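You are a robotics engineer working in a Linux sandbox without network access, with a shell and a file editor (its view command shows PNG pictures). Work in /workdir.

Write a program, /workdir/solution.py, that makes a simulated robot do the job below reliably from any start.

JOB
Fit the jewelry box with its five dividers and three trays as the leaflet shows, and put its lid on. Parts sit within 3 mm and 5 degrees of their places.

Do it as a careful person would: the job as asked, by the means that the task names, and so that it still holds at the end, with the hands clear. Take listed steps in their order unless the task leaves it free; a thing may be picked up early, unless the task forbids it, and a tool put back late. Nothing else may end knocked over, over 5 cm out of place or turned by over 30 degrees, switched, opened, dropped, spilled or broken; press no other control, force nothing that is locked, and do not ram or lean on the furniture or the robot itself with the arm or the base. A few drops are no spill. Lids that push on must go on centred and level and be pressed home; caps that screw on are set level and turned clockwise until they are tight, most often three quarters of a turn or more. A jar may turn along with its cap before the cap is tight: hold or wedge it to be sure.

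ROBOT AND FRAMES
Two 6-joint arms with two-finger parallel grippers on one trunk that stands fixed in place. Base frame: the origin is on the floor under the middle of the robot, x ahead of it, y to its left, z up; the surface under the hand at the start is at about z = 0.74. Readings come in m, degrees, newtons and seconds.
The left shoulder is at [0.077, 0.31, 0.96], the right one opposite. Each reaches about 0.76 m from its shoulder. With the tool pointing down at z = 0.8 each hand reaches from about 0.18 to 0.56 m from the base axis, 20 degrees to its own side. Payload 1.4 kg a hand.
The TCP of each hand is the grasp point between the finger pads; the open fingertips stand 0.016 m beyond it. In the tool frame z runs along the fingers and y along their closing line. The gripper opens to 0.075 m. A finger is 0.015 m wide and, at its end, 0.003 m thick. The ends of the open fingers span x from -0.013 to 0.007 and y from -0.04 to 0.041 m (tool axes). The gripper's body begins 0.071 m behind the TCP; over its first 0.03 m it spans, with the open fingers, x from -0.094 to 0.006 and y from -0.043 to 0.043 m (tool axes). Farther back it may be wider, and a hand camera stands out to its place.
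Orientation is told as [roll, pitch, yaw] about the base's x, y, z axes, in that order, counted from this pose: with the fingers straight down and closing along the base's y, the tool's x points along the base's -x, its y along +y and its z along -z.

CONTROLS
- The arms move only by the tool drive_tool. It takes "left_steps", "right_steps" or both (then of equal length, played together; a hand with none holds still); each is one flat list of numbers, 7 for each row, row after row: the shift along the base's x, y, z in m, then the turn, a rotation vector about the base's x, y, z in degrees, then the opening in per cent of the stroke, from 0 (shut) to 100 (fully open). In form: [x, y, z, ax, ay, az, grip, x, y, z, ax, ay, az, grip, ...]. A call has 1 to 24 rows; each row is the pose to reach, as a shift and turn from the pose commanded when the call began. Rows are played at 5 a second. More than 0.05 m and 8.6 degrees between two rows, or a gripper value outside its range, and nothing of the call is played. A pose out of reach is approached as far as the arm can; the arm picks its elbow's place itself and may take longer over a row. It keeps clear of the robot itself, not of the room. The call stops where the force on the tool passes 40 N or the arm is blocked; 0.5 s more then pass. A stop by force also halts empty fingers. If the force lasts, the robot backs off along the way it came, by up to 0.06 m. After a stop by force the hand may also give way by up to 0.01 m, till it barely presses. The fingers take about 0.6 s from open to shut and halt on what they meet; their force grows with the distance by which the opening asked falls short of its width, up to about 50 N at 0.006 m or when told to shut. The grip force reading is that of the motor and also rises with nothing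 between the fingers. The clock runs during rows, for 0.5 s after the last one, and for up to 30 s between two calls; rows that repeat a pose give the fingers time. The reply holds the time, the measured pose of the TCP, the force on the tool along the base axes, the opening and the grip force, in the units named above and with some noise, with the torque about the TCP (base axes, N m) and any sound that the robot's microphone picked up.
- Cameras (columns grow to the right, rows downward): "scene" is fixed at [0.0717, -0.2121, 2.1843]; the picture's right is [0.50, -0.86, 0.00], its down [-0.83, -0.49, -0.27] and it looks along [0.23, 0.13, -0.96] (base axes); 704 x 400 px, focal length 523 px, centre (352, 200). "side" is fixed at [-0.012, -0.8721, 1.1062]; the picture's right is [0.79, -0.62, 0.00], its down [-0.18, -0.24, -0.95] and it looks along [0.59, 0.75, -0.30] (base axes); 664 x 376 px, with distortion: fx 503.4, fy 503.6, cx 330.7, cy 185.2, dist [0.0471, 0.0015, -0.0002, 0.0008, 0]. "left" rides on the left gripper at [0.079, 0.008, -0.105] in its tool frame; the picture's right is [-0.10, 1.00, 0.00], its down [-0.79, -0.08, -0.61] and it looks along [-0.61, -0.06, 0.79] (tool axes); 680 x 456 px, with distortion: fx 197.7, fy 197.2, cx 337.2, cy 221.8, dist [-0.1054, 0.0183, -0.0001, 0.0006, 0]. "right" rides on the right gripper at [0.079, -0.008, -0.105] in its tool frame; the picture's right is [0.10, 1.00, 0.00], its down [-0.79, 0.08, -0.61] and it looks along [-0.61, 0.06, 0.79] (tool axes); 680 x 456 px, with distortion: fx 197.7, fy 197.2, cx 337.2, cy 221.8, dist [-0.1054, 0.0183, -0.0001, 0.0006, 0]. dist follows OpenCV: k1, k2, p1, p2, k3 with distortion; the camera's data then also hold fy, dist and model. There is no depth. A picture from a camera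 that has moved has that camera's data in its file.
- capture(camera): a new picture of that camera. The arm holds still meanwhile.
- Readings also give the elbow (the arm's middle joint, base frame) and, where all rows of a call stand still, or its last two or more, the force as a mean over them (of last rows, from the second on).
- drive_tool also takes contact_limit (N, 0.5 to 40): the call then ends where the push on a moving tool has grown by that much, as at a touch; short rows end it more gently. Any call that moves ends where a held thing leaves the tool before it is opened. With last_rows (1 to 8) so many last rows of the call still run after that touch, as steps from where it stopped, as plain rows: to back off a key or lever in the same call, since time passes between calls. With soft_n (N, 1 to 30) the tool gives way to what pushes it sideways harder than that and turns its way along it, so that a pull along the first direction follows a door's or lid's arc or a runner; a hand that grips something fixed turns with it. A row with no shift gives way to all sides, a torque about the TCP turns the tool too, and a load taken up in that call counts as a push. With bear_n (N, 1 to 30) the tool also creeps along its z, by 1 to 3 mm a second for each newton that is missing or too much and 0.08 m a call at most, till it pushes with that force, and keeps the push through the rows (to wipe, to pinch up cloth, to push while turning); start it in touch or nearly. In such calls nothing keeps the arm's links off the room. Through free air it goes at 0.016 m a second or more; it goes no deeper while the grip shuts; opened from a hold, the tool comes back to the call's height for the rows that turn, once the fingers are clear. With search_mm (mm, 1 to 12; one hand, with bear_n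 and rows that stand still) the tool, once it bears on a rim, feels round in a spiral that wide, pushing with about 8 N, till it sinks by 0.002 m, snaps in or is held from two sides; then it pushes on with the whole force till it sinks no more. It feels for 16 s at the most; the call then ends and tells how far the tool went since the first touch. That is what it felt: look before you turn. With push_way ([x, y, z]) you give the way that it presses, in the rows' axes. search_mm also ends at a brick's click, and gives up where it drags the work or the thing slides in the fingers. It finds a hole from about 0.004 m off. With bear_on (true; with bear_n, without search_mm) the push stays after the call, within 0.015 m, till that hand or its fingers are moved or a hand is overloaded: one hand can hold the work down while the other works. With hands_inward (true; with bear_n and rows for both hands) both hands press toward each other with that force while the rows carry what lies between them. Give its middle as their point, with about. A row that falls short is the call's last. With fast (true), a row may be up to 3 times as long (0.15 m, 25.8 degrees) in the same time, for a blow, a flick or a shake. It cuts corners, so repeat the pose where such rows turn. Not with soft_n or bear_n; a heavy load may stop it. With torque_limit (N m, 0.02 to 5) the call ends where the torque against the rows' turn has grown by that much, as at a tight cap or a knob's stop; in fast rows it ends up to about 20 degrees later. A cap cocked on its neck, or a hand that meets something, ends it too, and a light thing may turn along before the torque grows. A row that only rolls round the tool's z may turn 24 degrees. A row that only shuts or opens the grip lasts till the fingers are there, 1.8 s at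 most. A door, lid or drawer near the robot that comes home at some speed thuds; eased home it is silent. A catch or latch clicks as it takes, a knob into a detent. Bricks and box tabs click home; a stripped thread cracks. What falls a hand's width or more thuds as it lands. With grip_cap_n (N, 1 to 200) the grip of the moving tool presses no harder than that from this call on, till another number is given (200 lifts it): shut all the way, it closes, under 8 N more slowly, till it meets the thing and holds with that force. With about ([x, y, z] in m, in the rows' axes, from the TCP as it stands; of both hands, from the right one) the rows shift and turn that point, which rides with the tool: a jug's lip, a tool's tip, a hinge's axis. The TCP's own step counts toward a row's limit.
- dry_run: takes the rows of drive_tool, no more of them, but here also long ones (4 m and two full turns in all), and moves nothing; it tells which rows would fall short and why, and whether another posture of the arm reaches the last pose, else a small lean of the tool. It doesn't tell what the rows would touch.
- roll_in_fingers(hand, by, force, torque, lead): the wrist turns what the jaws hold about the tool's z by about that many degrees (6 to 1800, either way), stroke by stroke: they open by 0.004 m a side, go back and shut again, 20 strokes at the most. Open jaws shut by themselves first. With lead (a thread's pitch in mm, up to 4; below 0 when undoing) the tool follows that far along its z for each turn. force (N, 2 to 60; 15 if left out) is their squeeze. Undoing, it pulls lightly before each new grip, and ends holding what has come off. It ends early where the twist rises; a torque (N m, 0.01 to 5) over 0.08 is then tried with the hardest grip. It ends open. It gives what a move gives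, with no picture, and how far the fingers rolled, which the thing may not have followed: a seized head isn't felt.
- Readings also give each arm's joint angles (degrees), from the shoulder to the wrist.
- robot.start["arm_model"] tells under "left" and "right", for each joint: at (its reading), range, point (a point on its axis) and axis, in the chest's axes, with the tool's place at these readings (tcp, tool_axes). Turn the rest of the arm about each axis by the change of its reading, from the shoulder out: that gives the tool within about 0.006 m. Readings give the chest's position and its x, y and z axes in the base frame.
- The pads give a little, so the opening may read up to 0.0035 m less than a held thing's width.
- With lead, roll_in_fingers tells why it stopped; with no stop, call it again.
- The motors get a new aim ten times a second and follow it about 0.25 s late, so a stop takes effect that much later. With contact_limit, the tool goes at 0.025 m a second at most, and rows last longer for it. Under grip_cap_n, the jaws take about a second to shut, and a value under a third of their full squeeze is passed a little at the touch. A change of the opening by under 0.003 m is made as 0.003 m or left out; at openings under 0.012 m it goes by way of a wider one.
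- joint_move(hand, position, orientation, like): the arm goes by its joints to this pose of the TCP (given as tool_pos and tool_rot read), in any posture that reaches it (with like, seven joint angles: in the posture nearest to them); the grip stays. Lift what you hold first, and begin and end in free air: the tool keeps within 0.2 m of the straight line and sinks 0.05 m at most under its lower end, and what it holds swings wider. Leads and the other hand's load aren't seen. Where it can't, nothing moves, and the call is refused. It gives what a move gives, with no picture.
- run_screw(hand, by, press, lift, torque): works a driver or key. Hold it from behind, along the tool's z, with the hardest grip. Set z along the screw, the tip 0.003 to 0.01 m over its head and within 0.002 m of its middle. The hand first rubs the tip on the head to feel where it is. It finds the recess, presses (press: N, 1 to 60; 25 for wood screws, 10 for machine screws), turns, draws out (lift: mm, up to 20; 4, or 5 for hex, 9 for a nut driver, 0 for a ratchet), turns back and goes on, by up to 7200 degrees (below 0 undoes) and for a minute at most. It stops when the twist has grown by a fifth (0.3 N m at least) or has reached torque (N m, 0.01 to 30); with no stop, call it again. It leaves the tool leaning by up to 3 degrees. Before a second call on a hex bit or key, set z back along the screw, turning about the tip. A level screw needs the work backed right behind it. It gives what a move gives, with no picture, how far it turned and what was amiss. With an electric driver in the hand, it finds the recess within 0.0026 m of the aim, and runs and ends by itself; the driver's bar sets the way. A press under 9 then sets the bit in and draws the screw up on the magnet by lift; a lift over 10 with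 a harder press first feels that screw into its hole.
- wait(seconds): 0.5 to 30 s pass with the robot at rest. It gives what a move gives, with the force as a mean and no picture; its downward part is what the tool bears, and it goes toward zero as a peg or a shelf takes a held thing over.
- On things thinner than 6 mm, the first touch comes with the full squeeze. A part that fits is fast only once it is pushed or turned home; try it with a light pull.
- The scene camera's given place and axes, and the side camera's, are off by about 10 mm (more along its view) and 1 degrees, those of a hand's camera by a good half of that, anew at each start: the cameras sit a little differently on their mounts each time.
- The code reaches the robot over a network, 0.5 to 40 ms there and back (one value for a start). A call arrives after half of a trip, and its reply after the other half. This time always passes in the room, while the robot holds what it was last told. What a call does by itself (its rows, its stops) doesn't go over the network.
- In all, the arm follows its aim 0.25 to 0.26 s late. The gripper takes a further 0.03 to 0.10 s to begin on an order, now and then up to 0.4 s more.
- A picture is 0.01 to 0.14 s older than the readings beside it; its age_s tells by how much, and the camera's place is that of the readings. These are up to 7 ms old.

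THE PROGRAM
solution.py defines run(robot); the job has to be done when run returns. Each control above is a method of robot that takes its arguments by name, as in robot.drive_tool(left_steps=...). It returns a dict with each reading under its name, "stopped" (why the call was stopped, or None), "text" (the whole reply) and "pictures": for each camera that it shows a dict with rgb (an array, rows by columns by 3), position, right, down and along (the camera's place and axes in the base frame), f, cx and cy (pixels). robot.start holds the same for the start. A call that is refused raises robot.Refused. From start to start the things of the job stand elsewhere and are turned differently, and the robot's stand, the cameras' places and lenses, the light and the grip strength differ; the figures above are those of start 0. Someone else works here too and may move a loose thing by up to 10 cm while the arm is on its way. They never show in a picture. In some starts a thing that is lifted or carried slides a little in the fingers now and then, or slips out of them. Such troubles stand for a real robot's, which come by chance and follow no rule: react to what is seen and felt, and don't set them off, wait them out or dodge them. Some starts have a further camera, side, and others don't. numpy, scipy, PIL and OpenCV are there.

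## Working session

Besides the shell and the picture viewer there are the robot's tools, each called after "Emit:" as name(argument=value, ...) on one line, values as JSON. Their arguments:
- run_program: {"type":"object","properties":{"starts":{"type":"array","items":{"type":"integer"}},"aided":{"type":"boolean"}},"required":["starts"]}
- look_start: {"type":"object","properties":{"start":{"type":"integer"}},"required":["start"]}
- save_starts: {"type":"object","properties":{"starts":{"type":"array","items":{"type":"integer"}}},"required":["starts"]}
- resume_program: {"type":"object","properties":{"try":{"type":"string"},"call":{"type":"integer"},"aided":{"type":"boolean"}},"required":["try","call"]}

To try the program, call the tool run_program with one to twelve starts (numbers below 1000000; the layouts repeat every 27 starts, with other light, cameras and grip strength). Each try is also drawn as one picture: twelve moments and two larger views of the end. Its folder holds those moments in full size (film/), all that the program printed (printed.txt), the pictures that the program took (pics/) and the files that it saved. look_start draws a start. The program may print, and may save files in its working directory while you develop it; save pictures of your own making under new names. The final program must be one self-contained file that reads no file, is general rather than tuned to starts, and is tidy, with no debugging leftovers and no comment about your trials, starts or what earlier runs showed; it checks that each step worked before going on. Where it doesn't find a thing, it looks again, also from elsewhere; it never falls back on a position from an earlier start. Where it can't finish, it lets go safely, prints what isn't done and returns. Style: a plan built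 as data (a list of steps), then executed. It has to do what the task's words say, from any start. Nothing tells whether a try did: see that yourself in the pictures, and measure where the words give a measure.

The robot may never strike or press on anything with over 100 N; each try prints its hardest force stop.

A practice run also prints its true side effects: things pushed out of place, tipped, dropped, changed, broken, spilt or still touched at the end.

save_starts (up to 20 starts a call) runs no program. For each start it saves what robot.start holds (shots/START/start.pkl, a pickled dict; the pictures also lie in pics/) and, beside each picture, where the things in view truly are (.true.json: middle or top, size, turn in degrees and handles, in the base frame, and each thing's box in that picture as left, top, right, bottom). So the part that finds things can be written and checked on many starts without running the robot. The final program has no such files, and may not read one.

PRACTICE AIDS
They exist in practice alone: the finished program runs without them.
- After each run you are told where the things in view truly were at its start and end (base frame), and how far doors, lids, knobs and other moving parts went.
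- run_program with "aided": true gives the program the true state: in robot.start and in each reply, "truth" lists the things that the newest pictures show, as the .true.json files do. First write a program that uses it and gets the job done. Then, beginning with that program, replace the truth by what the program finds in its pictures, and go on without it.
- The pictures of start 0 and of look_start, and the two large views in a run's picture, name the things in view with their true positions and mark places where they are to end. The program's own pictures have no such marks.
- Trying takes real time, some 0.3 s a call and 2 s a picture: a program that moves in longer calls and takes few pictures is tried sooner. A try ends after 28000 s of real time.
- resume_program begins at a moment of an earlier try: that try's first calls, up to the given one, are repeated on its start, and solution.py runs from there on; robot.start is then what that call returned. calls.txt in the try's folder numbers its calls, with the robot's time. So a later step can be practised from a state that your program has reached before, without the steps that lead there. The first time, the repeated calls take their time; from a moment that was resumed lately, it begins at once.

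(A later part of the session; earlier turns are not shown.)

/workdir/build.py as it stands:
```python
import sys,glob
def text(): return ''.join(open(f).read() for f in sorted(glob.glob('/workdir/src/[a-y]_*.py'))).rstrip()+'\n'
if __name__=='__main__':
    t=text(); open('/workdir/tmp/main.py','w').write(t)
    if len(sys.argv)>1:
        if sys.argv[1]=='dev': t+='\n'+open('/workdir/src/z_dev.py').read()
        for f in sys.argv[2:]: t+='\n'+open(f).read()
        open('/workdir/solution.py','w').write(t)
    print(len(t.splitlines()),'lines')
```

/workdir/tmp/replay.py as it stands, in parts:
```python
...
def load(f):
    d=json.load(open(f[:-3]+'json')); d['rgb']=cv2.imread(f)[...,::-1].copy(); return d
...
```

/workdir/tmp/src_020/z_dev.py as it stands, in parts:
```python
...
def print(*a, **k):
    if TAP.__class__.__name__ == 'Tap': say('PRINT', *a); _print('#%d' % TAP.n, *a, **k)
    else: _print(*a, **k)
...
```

```bash
cd /workdir; cat src/c_vision.py src/z_dev.py; cat tmp/x_bias.py tmp/x_drop.py; cut -c1-200 /tmp/mock15/say.txt | head -90
```

```text
# ---------------------------------------------------------------- what is known

class Frame:
    """A pose, given in that of a parent frame or in the base frame."""

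    def __init__(self, local=np.eye(4), parent=None):
        self.local, self.parent = local, parent

    @property
    def T(self):
        return self.parent.T @ self.local if self.parent else self.local

    def chain(self):
        return [self] + (self.parent.chain() if self.parent else [])


class Belief:
    """The joint uncertainty of frames, each about its own axes."""

    def __init__(self):
        self.slots, self.P = {}, np.zeros((0, 0))

    def reset(self, frame, sigma):
        if frame not in self.slots:
            self.slots[frame] = slice(len(self.P), len(self.P) + 6)
            self.P = np.pad(self.P, (0, 6))
        self.P[self.slots[frame]] = self.P[:, self.slots[frame]] = 0
        self.loosen(frame, sigma)

    def put(self, frame, T, parent, sigma):
        frame.local, frame.parent = inv(parent.T) @ T if parent else T, parent
        self.reset(frame, sigma)

    def loosen(self, frame, sigma, about=None):
        """Add doubt about the frame's own axes, or about those of another pose."""
        root = np.diag(sigma) if about is None else carry_over(inv(frame.T) @ about) * sigma
        self.P[self.slots[frame], self.slots[frame]] += root @ root.T

    def lever(self, frame, seen_from):
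        """How the errors of all frames move one frame as seen from another."""
        A = np.zeros((6, len(self.P)))
        for sign, chain in ((1, frame.chain()), (-1, seen_from.chain())):
            for link in filter(self.slots.get, chain):
                A[:, self.slots[link]] += sign * carry_over(inv(frame.T) @ link.T)
        return A

    def doubt(self, frame, seen_from):
        A = self.lever(frame, seen_from)
        return A @ self.P @ A.T + np.diag(spread(0.2, 0.2, 0.2, 0.15, 0.15, 0.15) ** 2)

    def learn(self, frame, seen_from, seen, information):
        """Take in the best estimate of one frame's pose in another, and the information behind it."""
        A, S = self.lever(frame, seen_from), self.doubt(frame, seen_from)
        own, before = A @ self.P @ A.T + 1e-12 * np.eye(6), inv(seen_from.T) @ frame.T
        goal = before @ as_pose(own @ np.linalg.solve(S, as_step(inv(before) @ seen)))
        for _ in range(3):
            rest = as_step(inv(frame.T) @ seen_from.T @ goal)
            change = self.P @ A.T @ np.linalg.solve(own, rest)
            for link, slot in self.slots.items():
                link.local = link.local @ as_pose(change[slot])
        self.P -= self.P @ A.T @ np.linalg.solve(information @ S + np.eye(6), information) @ A @ self.P
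        self.P = (self.P + self.P.T) / 2


# ---------------------------------------------------------------- pictures

FEATURES = np.array([[1 / 3, 1 / 3, 1 / 3], [1, 0, -1], [-0.5, 1, -0.5]], np.float32)
FEATURE_WEIGHTS = np.array([1, 1.3, 1.3], np.float32)
DARK = 0.004
HIGHLIGHTS = 0.35   # how much the cameras compress bright tones
RANDOM = np.random.default_rng(0)


def sample(image, pixels, mode=cv2.INTER_LINEAR):
    pixels = np.ascontiguousarray(pixels, np.float32)
    return cv2.remap(image, pixels, None, mode, borderMode=cv2.BORDER_REPLICATE)


class View:
    """A picture with its lens, the frame of its camera and the pixels that no gripper covers."""

    def __init__(self, picture, camera):
        self.camera, self.height, self.width = camera, *picture["rgb"].shape[:2]
        self.focal = np.array([picture["f"], picture.get("fy", picture["f"])])
        self.centre = np.array([picture["cx"], picture["cy"]]) - 0.5
        self.dist = picture.get("dist", np.zeros(5))
        light = (picture["rgb"].astype(np.float32) / 255) ** 2.2
        self.features = np.log(cv2.GaussianBlur(light, (0, 0), 0.6) + DARK) @ FEATURES.T
        self.light = cv2.GaussianBlur(light / (1 - HIGHLIGHTS * light), (0, 0), 0.6)
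        self.free = np.zeros((self.height, self.width), np.uint8)
        self.free[4:-4, 4:-4] = 1
        smooth = cv2.GaussianBlur(self.features * FEATURE_WEIGHTS, (0, 0), 1.0)
        slopes = np.dstack([cv2.Sobel(smooth, cv2.CV_32F, *d) / 8 for d in ((1, 0), (0, 1))])
        self.slopes = slopes / (np.linalg.norm(slopes, axis=2, keepdims=True) + 0.08)

    def pixels(self, points):
        """Where points of the camera's frame show."""
        depth = np.maximum(points[..., 2], 1e-3)
        x, y = points[..., 0] / depth, points[..., 1] / depth
        k1, k2, p1, p2, k3 = self.dist
        r = np.minimum(x * x + y * y, 9)
        gain = 1 + r * (k1 + r * (k2 + r * k3))
        bent = [x * gain + 2 * p1 * x * y + p2 * (r + 2 * x * x), y * gain + p1 * (r + 2 * y * y) + 2 * p2 * x * y]
        return np.stack(bent, -1) * self.focal + self.centre

    def shows(self, pixels):
        column, row = np.moveaxis(np.clip(np.rint(pixels), 0, [self.width - 1, self.height - 1]).astype(int), -1, 0)
        return self.free[row, column] > 0

    def cover(self, shape, M):
        """Mark the pixels behind a shape whose pose in the camera's frame is M."""
        mask = np.zeros_like(self.free)
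        for lo, hi in zip(shape.lo, shape.hi):
            points = apply(M, np.array(list(itertools.product(*np.linspace(lo, hi, 4).T))))
            pixels = self.pixels(points[points[:, 2] > 0.01])
            if len(pixels) > 2:
                cv2.fillConvexPoly(mask, cv2.convexHull(np.rint(pixels).astype(np.int32)), 1)
        self.free[cv2.dilate(mask, np.ones((5, 5))) > 0] = 0

    def motion(self, M, points):
        """The pixels of a body's points, and how they move with the six freedoms of its pose M."""
        pixels = self.pixels(apply(M, points))
        slide = np.stack([self.pixels(apply(M, points + 1e-5 * axis)) - pixels for axis in np.eye(3)], -1) / 1e-5
        return pixels, np.concatenate([slide, np.cross(points[:, None], slide)], -1)


@dataclass
class Edges:
    """Edge samples of a body, with the step of colour that is expected along each one's way across."""
    points: np.ndarray
    along: np.ndarray
    across: np.ndarray
    contrast: np.ndarray
    plainness: np.ndarray   # how surely each one shows; faint ones vanish in shadows

    def pick(self, which):
        return Edges(*(part[which] for part in vars(self).values()))

    def project(self, view, M):
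        pixels, motion = view.motion(M, self.points)
        along, across = (np.einsum("nij,nj->ni", motion[..., :3], way) for way in (self.along, self.across))
        normals = unit(along[:, ::-1] * [-1, 1])
        return pixels, normals * np.sign((normals * across).sum(1))[:, None], motion


def visible_edges(view, camera, shape, T, bodies):
    """The edges of a shape that stand clear in a view of the bodies, a list of (shape, pose), from a camera pose."""
    eye, points = camera[:3, 3], apply(T, shape.points)
    sight = unit(points - eye)
    keep = view.shows(view.pixels(apply(inv(camera), points))) & (sight @ camera[:3, 2] > 0.35)
    keep &= abs((sight * (shape.along @ T[:3, :3].T)).sum(1)) < 0.96
    keep = np.flatnonzero(keep)
    sight, distance = sight[keep], np.linalg.norm(points[keep] - eye, axis=1)
    across = unit(np.cross(sight, shape.along[keep] @ T[:3, :3].T))
    rays = (sight + np.multiply.outer([-2.2, -0.02, 0.02, 2.2], across) / view.focal[0]).reshape(-1, 3)
    reach = np.where(rays[:, 2] < -1e-3, (TABLE - 1e-3 - eye[2]) / np.minimum(rays[:, 2], -1e-3), np.inf)
    paint, upright = np.zeros((2, len(rays)), int)
    for body, pose_of_body in bodies:
        hit = body.cast(pose_of_body, eye, rays)
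        nearer = hit[0] < reach
        reach[nearer], paint[nearer], upright[nearer] = (part[nearer] for part in hit)
    reach, paint, colour = reach.reshape(4, -1), paint.reshape(4, -1), COLOURS[paint, upright].reshape(4, -1, 3)
    contrast = (colour[2] - colour[1]) * FEATURE_WEIGHTS
    clear = (abs(reach[1:3].min(0) - distance) < 1.5 * MM) & (paint != PAINT["robot"]).all(0)
    clear &= np.linalg.norm(contrast, axis=1) > 0.5
    clear &= np.linalg.norm(colour[[0, 3]] - colour[[1, 2]], axis=2).max(0) < 0.5
    across = across @ T[:3, :3]
    plainness = np.minimum((contrast ** 2).sum(1) / 4, 1)
    return Edges(shape.rounded(keep, across), shape.along[keep], across, unit(contrast), plainness).pick(clear)


def guesses(view, edges, M, doubt, count=4):
    """A few unlike poses around M at which the picture's slopes agree with the edges."""
    edges = edges.pick(RANDOM.permutation(len(edges.points))[:130])
    pixels, normals, motion = edges.project(view, M)
    pattern = (normals[:, :, None] * edges.contrast[:, None]).reshape(-1, 6).astype(np.float32)
    root = np.linalg.cholesky(doubt)
    motion = motion.reshape(-1, 6) @ root
    sizes, ways = np.linalg.svd(motion / len(pixels) ** 0.5, full_matrices=False)[1:]
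    slopes = (view.slopes * view.free[..., None]).reshape(-1, 6)
    trials = RANDOM.normal(0, 1.3, (int(np.clip(60 * np.prod(np.maximum(sizes / 1.3, 1)), 200, 12000)), 6))
    for blur in (2.5, 1.5, 0.8, 0):
        spots = np.rint(pixels + (trials @ ways @ motion.T).reshape(len(trials), -1, 2)).astype(int)
        index = spots[..., 1].clip(0, view.height - 1) * view.width + spots[..., 0].clip(0, view.width - 1)
        scores = np.einsum("tnc,nc->t", slopes[index], pattern) / len(pixels) - 0.004 * (trials ** 2).sum(1)
        best, trials = [], trials[np.argsort(-scores)]
        while len(trials) and len(best) < (24 if blur else count):
            best.append(trials[0])
            trials = trials[np.linalg.norm((trials - trials[0]) * sizes, axis=1) > 2.5]
        noise = RANDOM.normal(0, 1, (60, len(best), 6)) * np.minimum(0.6 * blur / (sizes + 1e-9), 0.7)
        trials = np.concatenate([best, (best + noise).reshape(-1, 6)])
    return [M @ as_pose(root @ ways.T @ trial) for trial in best]


def edge_offsets(view, edges, pixels, normals, reach):
    """For each sample the distance along its normal to the likeliest edge, and a weight for it."""
    steps = np.arange(-reach - 1, reach + 1.1, 0.5)
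    line = pixels[:, None] + steps[:, None] * normals[:, None]
    aside = (normals[:, ::-1] * [-0.8, 0.8])[:, None]
    light = sum(sample(view.light, line + k * aside, cv2.INTER_CUBIC) for k in (-1, 0, 1)).clip(0) / 3 + DARK
    mix = ((edges.contrast * FEATURE_WEIGHTS) @ FEATURES)[:, None]
    strength = ((np.log(light[:, 2:]) - np.log(light[:, :-2])) * mix).sum(2)[:, 1:-1]
    light = light ** 0.78    # a blurred step is most nearly even in this measure
    slope = ((light[:, 2:] - light[:, :-2]) / light.mean(1, keepdims=True) * mix).sum(2)
    before, here, after, steps = slope[:, :-2], slope[:, 1:-1], slope[:, 2:], steps[2:-2]
    peaks = (here >= before) & (here > after) & (strength > 0.06)
    score = peaks * np.sqrt(abs(strength)) * np.exp(-0.5 * (steps / (0.6 * reach)) ** 2)
    at = np.arange(len(pixels)), score.argmax(1)
    bend = np.minimum(before[at] - 2 * here[at] + after[at], -1e-9)
    offsets = steps[at[1]] + np.clip(0.25 * (before[at] - after[at]) / bend, -0.5, 0.5)
    return offsets, peaks[at] * np.minimum(strength[at] / 0.25, 1) * view.shows(pixels)


def adjust(M, expected, doubt, rows, misses, weights):
    """One step of least squares on a pose; gives the pose and the information in the measurements."""
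    information, prior = rows.T @ (rows * weights[:, None]), np.linalg.inv(doubt)
    pull = rows.T @ (weights * misses) - prior @ as_step(inv(expected) @ M)
    return M @ as_pose(np.linalg.solve(information + prior, pull)), information


@dataclass
class Fit:
    M: np.ndarray
    information: np.ndarray
    agreement: float
    surprise: float

    def merit(self):
        return self.agreement - 0.004 * self.surprise


def refine(view, edges, M, expected, doubt):
    for reach in (3.5, 3, 2.5, 2, 2, 1.5, 1.5):
        pixels, normals, motion = edges.project(view, M)
        offsets, weights = edge_offsets(view, edges, pixels, normals, reach)
        rows = np.einsum("ni,nij->nj", normals, motion)
        weights = weights / (1 + (offsets / (0.33 * reach)) ** 2) / max(1, len(offsets) / 100)
        M, information = adjust(M, expected, doubt, rows, offsets, weights)
    away = as_step(inv(expected) @ M)
    found = (weights > 0) & (abs(offsets) < 0.8)
    # Glare can make dark wood lighter than its background; its hue stays.
    offsets, weights = edge_offsets(view, replace(edges, contrast=edges.contrast * [-1, 1, 1]), pixels, normals, 1.5)
    found |= (weights > 0.7) & (abs(offsets) < 0.8) & (abs(edges.contrast[:, 0]) < 0.7)
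    shown = max(edges.plainness @ view.shows(pixels), 0.7 * edges.plainness.sum())
    return Fit(M, information, edges.plainness @ found / shown, away @ np.linalg.solve(doubt, away))


def fit_edges(view, edges, expected, doubt, around=None):
    """The best fit of edges to a view, sought in the whole range of doubt or closer around a pose."""
    starts = guesses(view, edges, expected, doubt) if around is None else [around] + guesses(view, edges, around, doubt / 9)
    return max((refine(view, edges, M, expected, doubt) for M in starts), key=Fit.merit)


def finger_edges(width):
    points, along, across = [], [], []
    for (corners, outward), side in itertools.product(FINGER_OUTLINE, (-1, 1)):
        corners = (np.array(corners) * MM + [0, width / 2, 0]) * [1, side, 1]
        for a, b in zip(corners, corners[1:]):
            count = max(1, int(np.linalg.norm(b - a) / (2.5 * MM)))
            points += [a + (b - a) * (k + 0.5) / count for k in range(count)]
            along += [unit(b - a)] * count
            across += [np.multiply(outward, [1, side, 1])] * count
    return Edges(*map(np.array, (points, along, across, [(1.0, 0, 0)] * len(points))), np.ones(len(points)))


def camera_pose(picture):
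    axes = np.array([picture["right"], picture["down"], picture["along"]], float).T
    return pose(picture["position"], Rotation.from_matrix(axes).as_matrix())


def camera_mount(picture, told, width):
    """The told pose of a hand's camera in its tool frame, corrected by where the open fingers show."""
    root = carry_over(told) * spread(5, 5, 5, 0.2, 0.2, 0.2)
    fit = fit_edges(View(picture, None), finger_edges(width), inv(told), root @ root.T)
    return inv(fit.M), fit.agreement



# ======== dev hooks
import pickle, time, sys, os, traceback
np.set_printoptions(precision=1, suppress=True, linewidth=200)
U6 = spread(1, 1, 1, 1, 1, 1)
class Tap:
    def __init__(s, r):
        s.r, s.start, s.Refused, s.n, s.truth, s.log, s.t = r, r.start, r.Refused, 0, {}, [], 0
    def __getattr__(s, name):
        if name.startswith('__'): raise AttributeError(name)
        def call(**k):
            s.n += 1; r = getattr(s.r, name)(**k); s.t = r.get('time_s', s.t); s.last = r
            tr = r.get('truth') or []
            s.truth = tr['things'] if isinstance(tr, dict) else tr
            s.log.append((name, k, {a: b for a, b in r.items() if a != 'pictures'}))
            if r.get('stopped') or 'sound' in r.get('text', '').lower() or 'hear' in r.get('text', '').lower(): say('!!', r['stopped'], [l for l in r['text'].splitlines() if 'sound' in l.lower() or 'hear' in l.lower()])
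< truncated lines 294-306 >
...me, before=None, after=None):
    f = getattr(cls, name)
    def g(s, *a, **k):
        if before: before(s, *a, **k)
        r = f(s, *a, **k)
        if after: after(s, r, *a, **k)
        return r
    setattr(cls, name, g)
    for i, st in enumerate(PLAN):
        if st[1] is f: PLAN[i] = (st[0], g, st[2])
FITS = []
_fe = fit_edges
def fit_edges(view, edges, expected, doubt, around=None):
    f = _fe(view, edges, expected, doubt, around); FITS.append((edges, f, expected)); return f
class Dump(pickle.Pickler):
    def persistent_id(s, o):
        if isinstance(o, type) and o.__name__ in ('Worker', 'Arm', 'Frame', 'Belief', 'Thing', 'Grasp', 'View', 'Tap'): return 'class', o.__name__
        if isinstance(o, Kind): return 'kind', o.name
        if isinstance(o, Shape): return 'shape', next(k for k in KINDS if KINDS[k].shape is o)
        if isinstance(o, Tap): return 'tap', ''
class Load(pickle.Unpickler):
    def persistent_load(s, p): return {'class': lambda n: globals()[n], 'kind': KINDS.get, 'shape': lambda n: KINDS[n].shape, 'tap': lambda n: TAP}[p[0]](p[1])
def snapshot(s, tag):
    views = [a.view for a in s.arms]
    for a in s.arms: a.view = None
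    os.makedirs('snap', exist_ok=True)
    with open('snap/%s_%04d.pkl' % (tag, TAP.n), 'wb') as f: Dump(f).dump(s)
    for a, v in zip(s.arms, views): a.view = v
_pic = Cell.picture
def picture(s, camera):
    p = _pic(s, camera); snapshot(s, 'snap'); return p
Cell.picture = picture
_search = Cell.search
def search(s, arm, thing):
    k = len(FITS); f = _search(s, arm, thing)
    SEARCH.append('-' if f is None else '%.2f/%d/s%.0f' % (f.agreement, len([e for e, g, _ in FITS if g is f][0].points), f.surprise)); return f
Cell.search = search
_match = Cell.match
def match(s, arm, thing, **k):
    SEARCH.clear(); r = _match(s, arm, thing, **k)
    NOTE.append(arm.hand[0].upper() + ':' + thing.kind.name + ('X' if r is False else ' ' if r else '?') + '>'.join(SEARCH))
    return r
Cell.match = match
NOTE = []; SEARCH = []; GOAL = [None]
def rel(s, thing):
    return between(GOAL[0], inv(s.box.T) @ thing.T) / U6
TRUE = {'long': 'long', 'short': 'short', 'red': 'red', 'green': 'green', 'blue': 'blue', 'lid': 'jewelry box lid'}
def err(s, thing):
    b = [x for x in TAP.truth if x['name'] == 'jewelry box']; c = [x for x in TAP.truth if x['name'].startswith(TRUE[thing.kind.name])]
    if not b or not c: return ''
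    mid = apply(thing.T, thing.shape.bounds.mean(0)) - apply(s.box.T, s.box.shape.bounds.mean(0))
    d = min((np.subtract(x['centre'], b[0]['centre']) for x in c), key=lambda d: np.linalg.norm(d - mid))
    y = b[0]['yaw'] + 180 * round((yaw_of(s.box.T) - b[0]['yaw']) / 180)
    return 'ERR %s' % ((mid @ s.box.T[:3, :3] - d @ turn('z', y)[:3, :3]) / MM)
def noted(name):
    f = getattr(Worker, name)
    def g(s, *a):
        NOTE.clear(); FITS.clear()
        try: return f(s, *a)
        finally: say(name, ' '.join(NOTE), *(['rel', rel(s, a[0]), err(s, a[0])] if name == 'watch' else []))
    setattr(Worker, name, g)
noted('look'); noted('watch')
def a_exam(s, r, t): say('examined', t.kind.name, t.located, t.T[:3, 3] / MM, 'tilt %.0f' % (np.arccos(min(1, t.T[2, 2])) / DEG), NOTE[-1:], err(s, t), [(x['centre'], x['tilt']) for x in TAP.truth if x['name'].startswith(TRUE[t.kind.name])])
wrap(Cell, 'examine', lambda s, t: snapshot(s, 'exam'), a_exam)
def b_seat(s, arm, place, *a): GOAL[0] = place; snapshot(s, 'seat')
wrap(Worker, 'recover', lambda s: GOAL.__setitem__(0, None))
wrap(Worker, 'seat', b_seat, lambda s, r, *a: GOAL.__setitem__(0, None))
def b_put(s, *a): GOAL[0] = None; say('==== put_in', a, 't=%.0f real=%.0f' % (TAP.t, time.time() - T0)); snapshot(s, 'step')
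def true_rel(s, *_):
    if not TAP.truth: return
    b = [x for x in TAP.truth if x['name'] == 'jewelry box']
    if b:
        B = flat(*b[0]['centre'][:2], TABLE, b[0]['yaw'])
        say('truth', [(x['name'][:5], *(apply(inv(B), np.array(x['centre'])) / MM).round(1).tolist(), x['tilt']) for x in TAP.truth if x is not b[0] and np.hypot(*np.subtract(x['centre'], b[0]['centre'])[:2]) < .08])
wrap(Worker, 'put_in', b_put, true_rel)
wrap(Worker, 'approach', lambda s, t, g: say('approach', t.kind.name, g.arm.hand, 'pitch %.0f roll %d w %.1f cost %.1f' % (np.arccos(-g.tool[2, 2]) / DEG, g.roll, g.width / MM, g.cost), t.T[:3, 3] / MM, '%.0f' % yaw_of(t.T)))
wrap(Worker, 'grip', None, lambda s, g, t, c: say('gripped w %.1f' % (g.arm.width / MM), 'miss', as_step(inv(g.taking(t.T)) @ g.arm.tool.T) / U6, 'err', between(g.arm.read, g.arm.tool.T) / U6))
wrap(Worker, 'set_aside', lambda s, t, *a, **k: say('set_aside', t.kind.name))
wrap(Worker, 'check_hold', None, lambda s, r, a: say('hold', as_step(inv(FINGERTIPS) @ a.held.local @ a.grasp.tool @ FINGERTIPS) / U6, 'w %.1f' % (a.width / MM)))
wrap(Worker, 'slide_box', lambda s, B: say('slide', s.box.T[:2, 3] / MM, '%.0f' % yaw_of(s.box.T), '->', B[:2, 3] / MM, '%.0f' % yaw_of(B)), lambda s, r, B: say('box at', s.box.T[:3, 3] / MM, '%.0f' % yaw_of(s.box.T)))
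wrap(Cell, 'survey', None, lambda s, r: say('survey', ' '.join('%s(%.0f,%.0f,%.0f)' % (t.kind.name, *t.T[:2, 3] / MM, yaw_of(t.T)) if t.located else t.kind.name + '?' for t in s.things if t.parent is None)))
TRACE = []
def a_play(a, r, aims, **k):
    if GOAL[0] is not None and a.held: d = rel(WORKER[0], a.held); TRACE.append('%.1f,%.1f,%.1f|%.1f f%.1f' % (d[0], d[1], d[2], d[5], a.push(-UP)))
wrap(Arm, 'play', None, a_play)
def a_lower(a, r, *x, **k):
    if GOAL[0] is not None and a.held and (VERBOSE or not r or k.get('patience')): say('   lower', r, len(TRACE), ' ; '.join(TRACE[-(7 if k.get('patience') else 2):]), 'F', np.array(TAP.last.get(a.hand + '_force', 0)))
    TRACE.clear()
wrap(Arm, 'lower', None, a_lower)
wrap(Arm, 'wiggle', lambda *a: say('   wiggle'))
WORKER = [None]; VERBOSE = False
wrap(Worker, '__init__', None, lambda s, r, *a: WORKER.__setitem__(0, s))
_run = run
def run(robot):
    global TAP
    TAP = Tap(robot)
    try: _run(TAP)
    except Exception as e: say(traceback.format_exc()); print('CRASH', repr(e)[:150])
    finally: pickle.dump(TAP.log, open('log.pkl', 'wb')); print('end t=%.0f real=%.0f' % (TAP.t, time.time() - T0))
_over = Worker.over; ANG = np.random.default_rng().uniform(0, 2 * np.pi); BIAS = shift(2.8 * MM * np.cos(ANG), 2.8 * MM * np.sin(ANG))
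def over(s, arm, place, *a):
    return _over(s, arm, BIAS @ place if arm.held.kind.name == 'lid' else place, *a)
Worker.over = over
wrap(Worker, 'tuck', lambda s, *a: (TRACE.clear(), say('tuck bias', BIAS[:2, 3] / MM)), lambda s, r, *a: say('tucked', TRACE))
DROP = os.environ.get('DROP', 'lid').split(',')
_seat = Worker.seat; DROPPED = set(); RNG = np.random.default_rng()
def seat(s, arm, place, drift):
    t = arm.held
    if t.kind.name in DROP and t.kind.name not in DROPPED:
        DROPPED.add(t.kind.name)
        goal = s.box.T @ shift(z=hover_height(t.kind)) @ place @ inv(t.local)
        back = RNG.uniform(0, 0.17 if t.kind.name == 'lid' else 0.09)
        s.travel(arm, pose(back * unit((arm.tool.T - goal)[:3, 3] * [1, 1, 0])) @ goal @ turn('z', RNG.uniform(-100, 100) * back))
        say('DROP', t.kind.name, 'back %.0f' % (back / MM))
        arm.set_opening(min(arm.width + 0.012, STROKE)); arm.draw(0.05 * UP, 0.02); arm.set_opening(0)
        raise Trouble('dropped on purpose')
    return _seat(s, arm, place, drift)
Worker.seat = seat
#6 look L:box 0.80/391/s1 L:lid 0.86/144/s1
#10 look R:box 0.94/350/s1 R:lid 0.83/271/s1
#11 survey box(562,87,-73) board(570,415,97) board(570,-228,81) long(595,415,97) long(643,422,97) short(548,410,97) short(500,405,97) short? red(425,-368,96) green(620,-293,73) blue(495,-273,69) lid(6
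#14 look L:box 0.83/526/s1
#19 look R:box 0.98/532/s1
#19 slide [562.5  87.5] -73 -> [380.  45.] -78
#19 approach box left pitch 10 roll 0 w 11.0 cost 0.0 [562.5  87.5 740. ] -73
#24 look L:box 0.91/443/s1
#27 look L:box 0.98/441/s1
#37 look L:box 0.76/327/s1
#38 gripped w 11.0 miss [ 0. -0. -0. -0.  0. -0.] err [-0.  0.  0. -0. -0. -0.]
#44 look L:box 0.92/352/s1
#44 box at [380.  45. 740.] -78
#44 ==== put_in ('long', 0, 20.5, 0) t=63 real=19
#44 approach long left pitch 0 roll -6 w 6.0 cost 1.0 [595. 415. 749.] 97
#47 look L:long 0.99/128/s1 L:long 0.80/258/s1 L:short 0.79/159/s1 L:short 0.97/220/s1
#50 look L:long 0.86/133/s1 L:long 0.77/259/s1 L:short 0.81/160/s1 L:short 0.78/221/s1
#60 look L:long 0.98/108/s1 L:long 0.86/225/s1 L:short 0.80/143/s1 L:short 0.96/225/s1
#61 gripped w 6.0 miss [ 0. -0.  0.  0. -0.  0.] err [-0.  0.  0. -0.  0. -0.]
#65 look L:long 0.96/51/s1
#65 hold [-0.  0. -0. -0.  0. -0.] w 6.0
#69 look R:box 0.96/553/s1
#73 watch L:long 0.76/51/s1 R:box 0.93/444/s1 L:box 0.83/341/s1 R:long 0.99/148/s1 rel [-0. -0. 79. -0.  0.  0.] 
#83 watch L:long 0.95/51/s1 R:box 0.88/462/s1 L:box 0.86/331/s1 R:long 0.94/169/s1 rel [-0. -0. 62. -0. -0.  0.] 
#89 watch L:long 0.90/51/s1 R:box 0.85/467/s1 L:box 0.76/327/s1 R:long 0.97/150/s1 rel [-0.  -0.  57.5 -0.  -0.  -0. ] 
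#95    lower True 6 -0.0,-0.0,56.0|0.0 f0.0 ; -0.0,-0.0,54.5|-0.0 f0.0 ; -0.0,-0.0,53.0|-0.0 f0.0 ; -0.0,-0.0,51.5|0.0 f0.0 ; -0.0,-0.0,50.0|0.0 f0.0 ; -0.0,-0.0,48.5|-0.0 f0.0 F [0 0 0]
#98 watch L:long 0.89/51/s1 R:box 0.98/473/s1 L:box 0.96/321/s1 R:long 0.87/151/s1 rel [-0.  -0.  48.5 -0.  -0.  -0. ] 
#120 watch L:long 0.90/47/s1 R:box 0.77/406/s1 L:box 0.74/242/s1 R:long?- rel [-0. -0. -5.  0. -0. -0.] 
#126 watch R:box 1.00/512/s1 L:box 0.99/334/s1 R:long 0.91/194/s1 L:long 0.90/127/s1 rel [ 0. -0.  0. -0.  0.  0.] 
#126 ==== put_in ('long', 0, -20.5, 0) t=118 real=24
#126 approach long left pitch 0 roll -15 w 6.0 cost 8.6 [642.5 422.5 749. ] 97
#129 look L:long 0.93/288/s1 L:short 0.98/214/s1 L:short 0.81/222/s1
#132 look L:long 0.99/296/s1 L:short 0.96/221/s1 L:short 0.98/228/s1
#142 look L:long 0.79/280/s1 L:short 0.87/192/s1 L:short 0.85/228/s1
#143 gripped w 6.0 miss [ 0.  0. -0.  0. -0.  0.] err [-0.  0.  0. -0.  0. -0.]
#147 look L:long 0.76/51/s1
#147 hold [-0. -0.  0.  0.  0. -0.] w 6.0
#150 look R:box 0.94/436/s1
#155 watch L:long 0.79/51/s1 R:box 0.94/411/s1 L:box 0.80/340/s1 R:long 0.79/115/s1 rel [-0. -0. 79. -0. -0.  0.] 
#165 watch L:long 0.90/51/s1 R:box 0.77/423/s1 L:box 0.99/335/s1 R:long 0.82/58/s1 rel [ 0.  0. 62. -0.  0.  0.] 
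#171 watch L:long 0.77/51/s1 R:box 0.82/431/s1 L:box 0.99/333/s1 R:long 0.78/53/s1 rel [ 0.  -0.  57.5 -0.   0.  -0. ] 
#177    lower True 6 0.0,-0.0,56.0|-0.0 f0.0 ; 0.0,-0.0,54.5|0.0 f0.0 ; -0.0,-0.0,53.0|-0.0 f0.0 ; 0.0,-0.0,51.5|-0.0 f0.0 ; -0.0,-0.0,50.0|0.0 f0.0 ; -0.0,-0.0,48.5|-0.0 f0.0 F [0 0 0]
#180 watch L:long 0.81/51/s1 R:box 0.88/436/s1 L:box 0.95/329/s1 R:long 1.00/48/s1 rel [ 0.   0.  48.5 -0.  -0.  -0. ] 
#202 watch L:long 0.92/47/s1 R:box 0.79/344/s1 L:box 0.79/246/s1 R:long?- rel [ 0. -0. -5.  0.  0.  0.] 
#208 watch R:box 0.84/395/s1 L:box 0.83/342/s1 L:long 0.80/127/s1 R:long?- rel [ 0. -0.  0.  0.  0. -0.] 
#208 ==== put_in ('short', 45, 0, 90) t=172 real=28
#208 approach short left pitch 0 roll 0 w 6.0 cost 0.0 [500. 405. 749.] 97
#212 look L:short 0.87/73/s1 L:short 0.92/167/s1
#215 look L:short 0.93/73/s1 L:short 0.85/167/s1
#225 look L:short 0.86/74/s1 L:short 0.96/148/s1
#226 gripped w 6.0 miss [ 0.  0. -0.  0.  0. -0.] err [-0.  0.  0. -0.  0. -0.]
#230 look L:short 0.86/29/s1
#230 hold [-0.  0.  0. -0. -0. -0.] w 6.0
#233 look R:box 0.82/500/s1
#237 watch L:short 0.95/27/s1 L:box 0.78/501/s1 R:box 0.83/424/s1 R:short 0.82/90/s1 rel [-0. -0. 79.  0. -0.  0.] 
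#247 watch L:short 0.92/30/s1 L:box 0.97/494/s1 R:box 0.87/389/s1 R:short 0.93/69/s1 rel [-0. -0. 62. -0. -0.  0.] 
#253 watch L:short 0.99/26/s1 L:box 0.89/482/s1 R:box 0.77/382/s1 R:short 0.79/71/s1 rel [-0.  -0.  57.5 -0.  -0.   0. ] 
#259    lower True 6 -0.0,-0.0,56.0|0.0 f0.0 ; -0.0,-0.0,54.5|0.0 f0.0 ; -0.0,-0.0,53.0|0.0 f0.0 ; -0.0,-0.0,51.5|0.0 f0.0 ; -0.0,-0.0,50.0|0.0 f0.0 ; -0.0,-0.0,48.5|0.0 f0.0 F [0 0 0]
#262 watch L:short 0.75/25/s1 L:box 0.86/481/s1 R:box 0.95/387/s1 R:short 0.92/67/s1 rel [-0.   0.  48.5 -0.  -0.   0. ] 
#272    lower True 6 -0.0,0.0,32.5|0.0 f0.0 ; -0.0,0.0,31.0|0.0 f0.0 ; -0.0,0.0,29.5|0.0 f0.0 ; -0.0,0.0,28.0|0.0 f0.0 ; -0.0,0.0,26.5|0.0 f0.0 ; -0.0,0.0,25.0|0.0 f0.0 F [0 0 0]
#280    lower True 6 -0.0,0.0,18.0|0.0 f0.0 ; -0.0,0.0,16.5|0.0 f0.0 ; -0.0,0.0,15.0|0.0 f0.0 ; -0.0,0.0,13.5|0.0 f0.0 ; -0.0,0.0,12.0|0.0 f0.0 ; -0.0,0.0,10.5|0.0 f0.0 F [0 0 0]
#292 watch L:short?- L:box 0.95/436/s1 R:box 0.78/355/s1 R:short?- rel [-0.  0. -4. -0. -0.  0.] 
#298 watch L:box 0.83/495/s1 R:box 0.82/435/s1 L:short 0.82/68/s1 R:short 0.74/29/s1 rel [ 0.  0. -0. -0. -0. -0.] 
#298 ==== put_in ('short', 0, 0, 90) t=231 real=33
#298 approach short left pitch 0 roll 0 w 6.0 cost 0.0 [547.5 410.  749. ] 97
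#301 look L:short 0.97/73/s1
#304 look L:short 0.78/73/s1
#314 look L:short 0.82/74/s1
#315 gripped w 6.0 miss [ 0.  0. -0. -0.  0. -0.] err [-0.  0.  0. -0.  0. -0.]
#319 look L:short 0.78/29/s1
#319 hold [-0.  0.  0. -0. -0. -0.] w 6.0
#321 look R:box 0.99/484/s1
#325 watch L:short 0.98/27/s1 L:box 0.75/506/s1 R:box 0.77/451/s1 R:short 0.78/106/s1 rel [ 0. -0. 79. -0. -0. -0.] 
#335 watch L:short 0.80/30/s1 L:box 0.80/494/s1 R:box 0.97/415/s1 R:short 0.75/100/s1 rel [-0. -0. 62.  0. -0.  0.] 
#341 watch L:short 0.78/26/s1 L:box 0.90/474/s1 R:box 0.77/403/s1 R:short 0.77/96/s1 rel [ 0.  -0.  57.5  0.  -0.  -0. ] 
#347    lower True 6 0.0,-0.0,56.0|0.0 f0.0 ; 0.0,-0.0,54.5|0.0 f0.0 ; 0.0,-0.0,53.0|0.0 f0.0 ; -0.0,-0.0,51.5|0.0 f0.0 ; -0.0,-0.0,50.0|0.0 f0.0 ; -0.0,-0.0,48.5|0.0 f0.0 F [0 0 0]
#350 watch L:short 0.87/25/s1 L:box 0.86/478/s1 R:box 0.92/393/s1 R:short 0.81/83/s1 rel [ 0.  -0.  48.5  0.  -0.   0. ] 
#360    lower True 6 0.0,-0.0,32.5|0.0 f0.0 ; 0.0,-0.0,31.0|0.0 f0.0 ; 0.0,-0.0,29.5|0.0 f0.0 ; 0.0,-0.0,28.0|0.0 f0.0 ; 0.0,-0.0,26.5|0.0 f0.0 ; 0.0,-0.0,25.0|0.0 f0.0 F [0 0 0]
#368    lower True 6 0.0,-0.0,18.0|0.0 f0.0 ; 0.0,-0.0,16.5|0.0 f0.0 ; 0.0,-0.0,15.0|0.0 f0.0 ; 0.0,-0.0,13.5|0.0 f0.0 ; 0.0,-0.0,12.0|0.0 f0.0 ; 0.0,0.0,10.5|0.0 f0.0 F [0 0 0]
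#380 watch L:short?- L:box 1.00/435/s1 R:box 0.90/401/s1 R:short?- rel [-0. -0. -4.  0. -0.  0.] 
#386 watch L:box 0.80/495/s1 R:box 0.81/475/s1 L:short 0.76/68/s1 R:short?- rel [ 0.  0. -0. -0.  0.  0.] 
#386 ==== put_in ('short', -45, 0, 90) t=284 real=38
#386 PRINT fit the left short divider: no short was found
#392 look L:box 0.97/528/s1 L:lid 0.79/115/s1
#393 survey box(380,45,-78) board(570,415,97) board(570,-228,81) short? red(425,-368,96) green(603,67,72) blue(495,-273,69) lid(683,-245,176)
#393 ==== put_in ('short', -45, 0, 90) t=296 real=47
#393 PRINT fit the left short divider: no short was found
#397 look L:box 0.99/528/s1 L:lid 0.88/144/s1
#398 survey box(380,45,-78) board(570,415,97) board(570,-228,81) short? red(425,-368,96) green(603,67,72) blue(495,-273,69) lid(683,-245,176)
#398 ==== put_in ('short', -45, 0, 90) t=301 real=55
```

```bash
cd /workdir; python - <<'E'
import pickle,cv2,numpy as np,json,glob
s=pickle.load(open('shots/15/start.pkl','rb'))
im=s['pictures']['scene']['rgb'][...,::-1]
cv2.imwrite('tmp/a.png',cv2.resize(im,None,fx=2,fy=2,interpolation=cv2.INTER_CUBIC))
for f in glob.glob('shots/15/pics/*scene*true.json'):
    t=json.load(open(f)); t=t['things'] if isinstance(t,dict) else t
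    for x in t: print(x['name'],x.get('centre'),x.get('yaw'),x.get('size'))
E
ls runs; grep -l . runs/*/ 2>/dev/null | head; grep -h "survey" runs/020*/*15*/say.txt 2>/dev/null | head -3; ls runs/020*
```

```text
jewelry box [0.559, 0.089, 0.771] -70.0 [0.2, 0.14, 0.062]
long divider [0.593, 0.418, 0.763] -83.0 [0.183, 0.006, 0.028]
long divider [0.641, 0.424, 0.763] -83.0 [0.183, 0.006, 0.028]
short divider [0.45, 0.401, 0.763] -83.0 [0.123, 0.006, 0.028]
short divider [0.498, 0.407, 0.763] -83.0 [0.123, 0.006, 0.028]
short divider [0.545, 0.412, 0.763] -83.0 [0.123, 0.006, 0.028]
red-lined tray [0.419, -0.368, 0.756] -83.0 [0.058, 0.116, 0.018]
green-lined tray [0.499, -0.093, 0.758] 75.0 [0.058, 0.116, 0.018]
blue-lined tray [0.491, -0.274, 0.758] -112.0 [0.058, 0.116, 0.018]
jewelry box lid [0.682, -0.246, 0.766] 176.0 [0.2, 0.14, 0.034]
tray board [0.568, -0.234, 0.744] -98.0 [0.28, 0.32, 0.009]
003_start6
004_start0
005_start0
006_start3
006_start6
007_start0
008_start0
009_start0
010_start11
010_start3
011_start11
012_start11
013_start11
014_start0
015_start0
016_start0
016_start11
016_start5
017_start0
017_start1
017_start17
017_start2
017_start22
017_start7
018_start1
018_start13
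018_start17
018_start2
018_start22
018_start25
018_start7
018_start9
019_start1
019_start10
019_start13
019_start15
019_start20
019_start22
019_start25
019_start26
019_start4
019_start8
020_start1
020_start10
020_start13
020_start15
020_start22
020_start25
020_start4
020_start8
runs/020_start1:
calls.txt
film
film.png
log.pkl
pics
printed.txt
say.txt
snap
solution.py

runs/020_start10:
calls.txt
film
film.png
log.pkl
pics
printed.txt
say.txt
snap
solution.py

runs/020_start13:
calls.txt
film
film.png
log.pkl
pics
printed.txt
say.txt
snap
solution.py

runs/020_start15:
calls.txt
film
film.png
log.pkl
pics
printed.txt
say.txt
snap
solution.py

runs/020_start22:
calls.txt
film
film.png
log.pkl
pics
printed.txt
say.txt
snap
solution.py

runs/020_start25:
calls.txt
film
film.png
log.pkl
pics
printed.txt
say.txt
snap
solution.py

runs/020_start4:
calls.txt
film
film.png
log.pkl
pics
printed.txt
say.txt
snap
solution.py

runs/020_start8:
calls.txt
film
film.png
log.pkl
pics
printed.txt
say.txt
snap
solution.py
```

View /workdir/tmp/a.png

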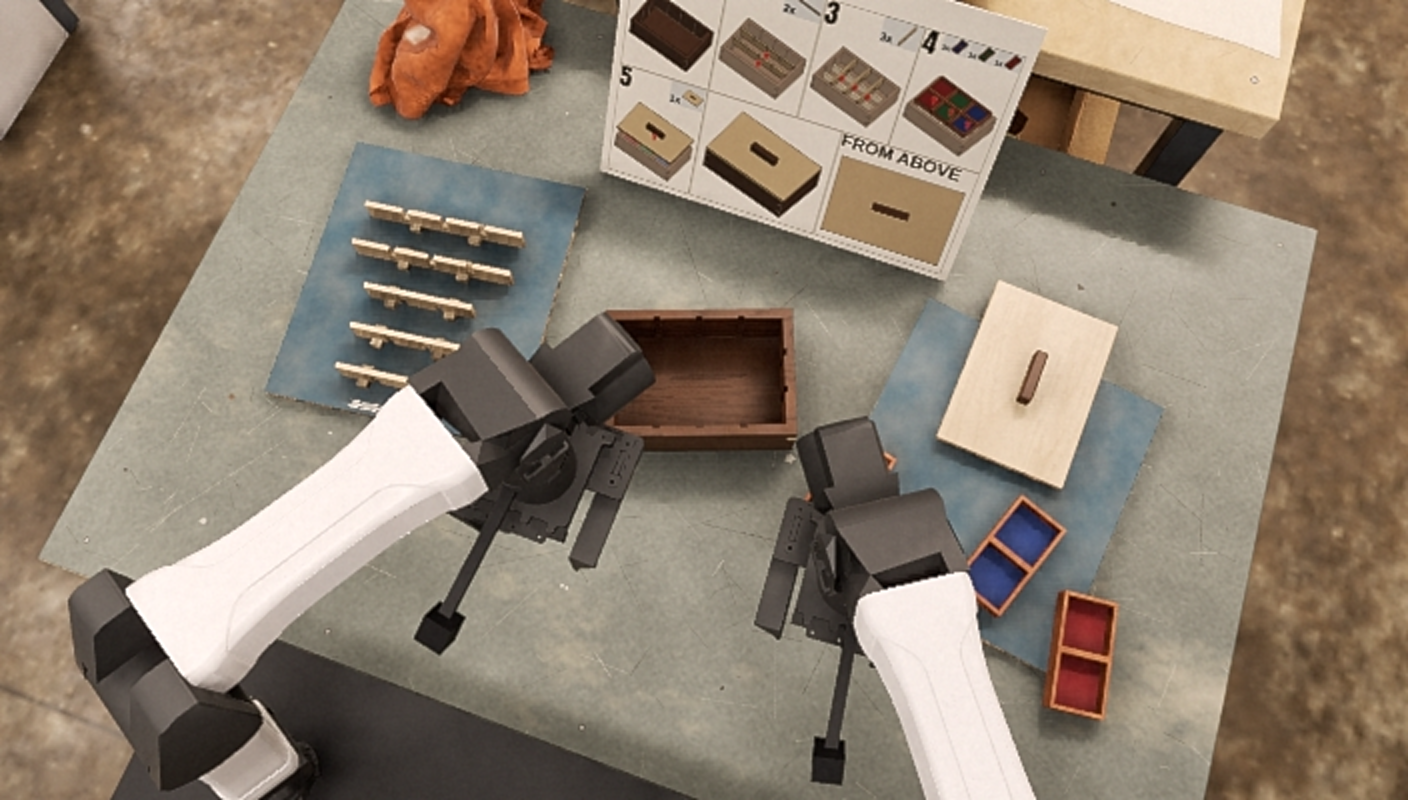

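```bash
cd /workdir; python build.py dev tmp/x_bias.py; (python tmp/mock.py 4 > /tmp/m4.txt 2>&1 &) ; python tmp/mock.py 8 | tail -3; sleep 15; tail -3 /tmp/m4.txt; grep -c tuck /tmp/mock8/say.txt /tmp/mock4/say.txt; tail -12 /tmp/mock8/say.txt | cut -c1-200
```

```text
1829 lines
#762 done
#762 end t=497 real=65
#777 done
#777 end t=532 real=63
/tmp/mock8/say.txt:0
/tmp/mock4/say.txt:0
#714 look R:lid 0.90/257/s1
#714 hold [-0. -0. -0.  0.  0. -0.] w 14.0
#717 look L:box 0.84/432/s1
#721 watch R:lid 0.76/233/s1 L:box 0.98/280/s1 L:lid 0.84/207/s1 rel [ 0.7  2.7 30.  -0.  -0.  -0. ] 
#731 watch R:lid 0.99/258/s1 L:box 0.92/253/s1 L:lid 0.99/220/s1 rel [ 0.7  2.7 13.  -0.  -0.  -0. ] 
#737 watch R:lid 0.81/261/s1 L:box 0.94/213/s1 L:lid 0.98/216/s1 rel [ 0.7  2.7  8.5  0.  -0.   0. ] 
#743    lower True 6 0.7,2.7,7.0|-0.0 f0.0 ; 0.7,2.7,5.5|0.0 f0.0 ; 0.7,2.7,4.0|-0.0 f0.0 ; 0.7,2.7,2.5|-0.0 f0.0 ; 0.7,2.7,1.0|0.0 f0.0 ; 0.7,2.7,-0.5|-0.0 f0.0 F [0 0 0]
#746 watch R:lid 0.92/258/s1 L:box 0.90/150/s1 L:lid 0.85/171/s1 rel [ 0.7  2.7 -0.5 -0.   0.  -0. ] 
#752 watch R:lid 0.98/255/s1 L:box 0.83/150/s1 L:lid 0.99/119/s1 rel [ 0.7  2.7 -5.  -0.   0.  -0. ] 
#759 watch L:lid 0.82/286/s1 L:box 0.97/180/s1 R:box 0.98/162/s1 R:lid 0.77/214/s1 rel [-0.  0.  0. -0.  0. -0.] 
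#762 PRINT done
#762 PRINT end t=497 real=65
```

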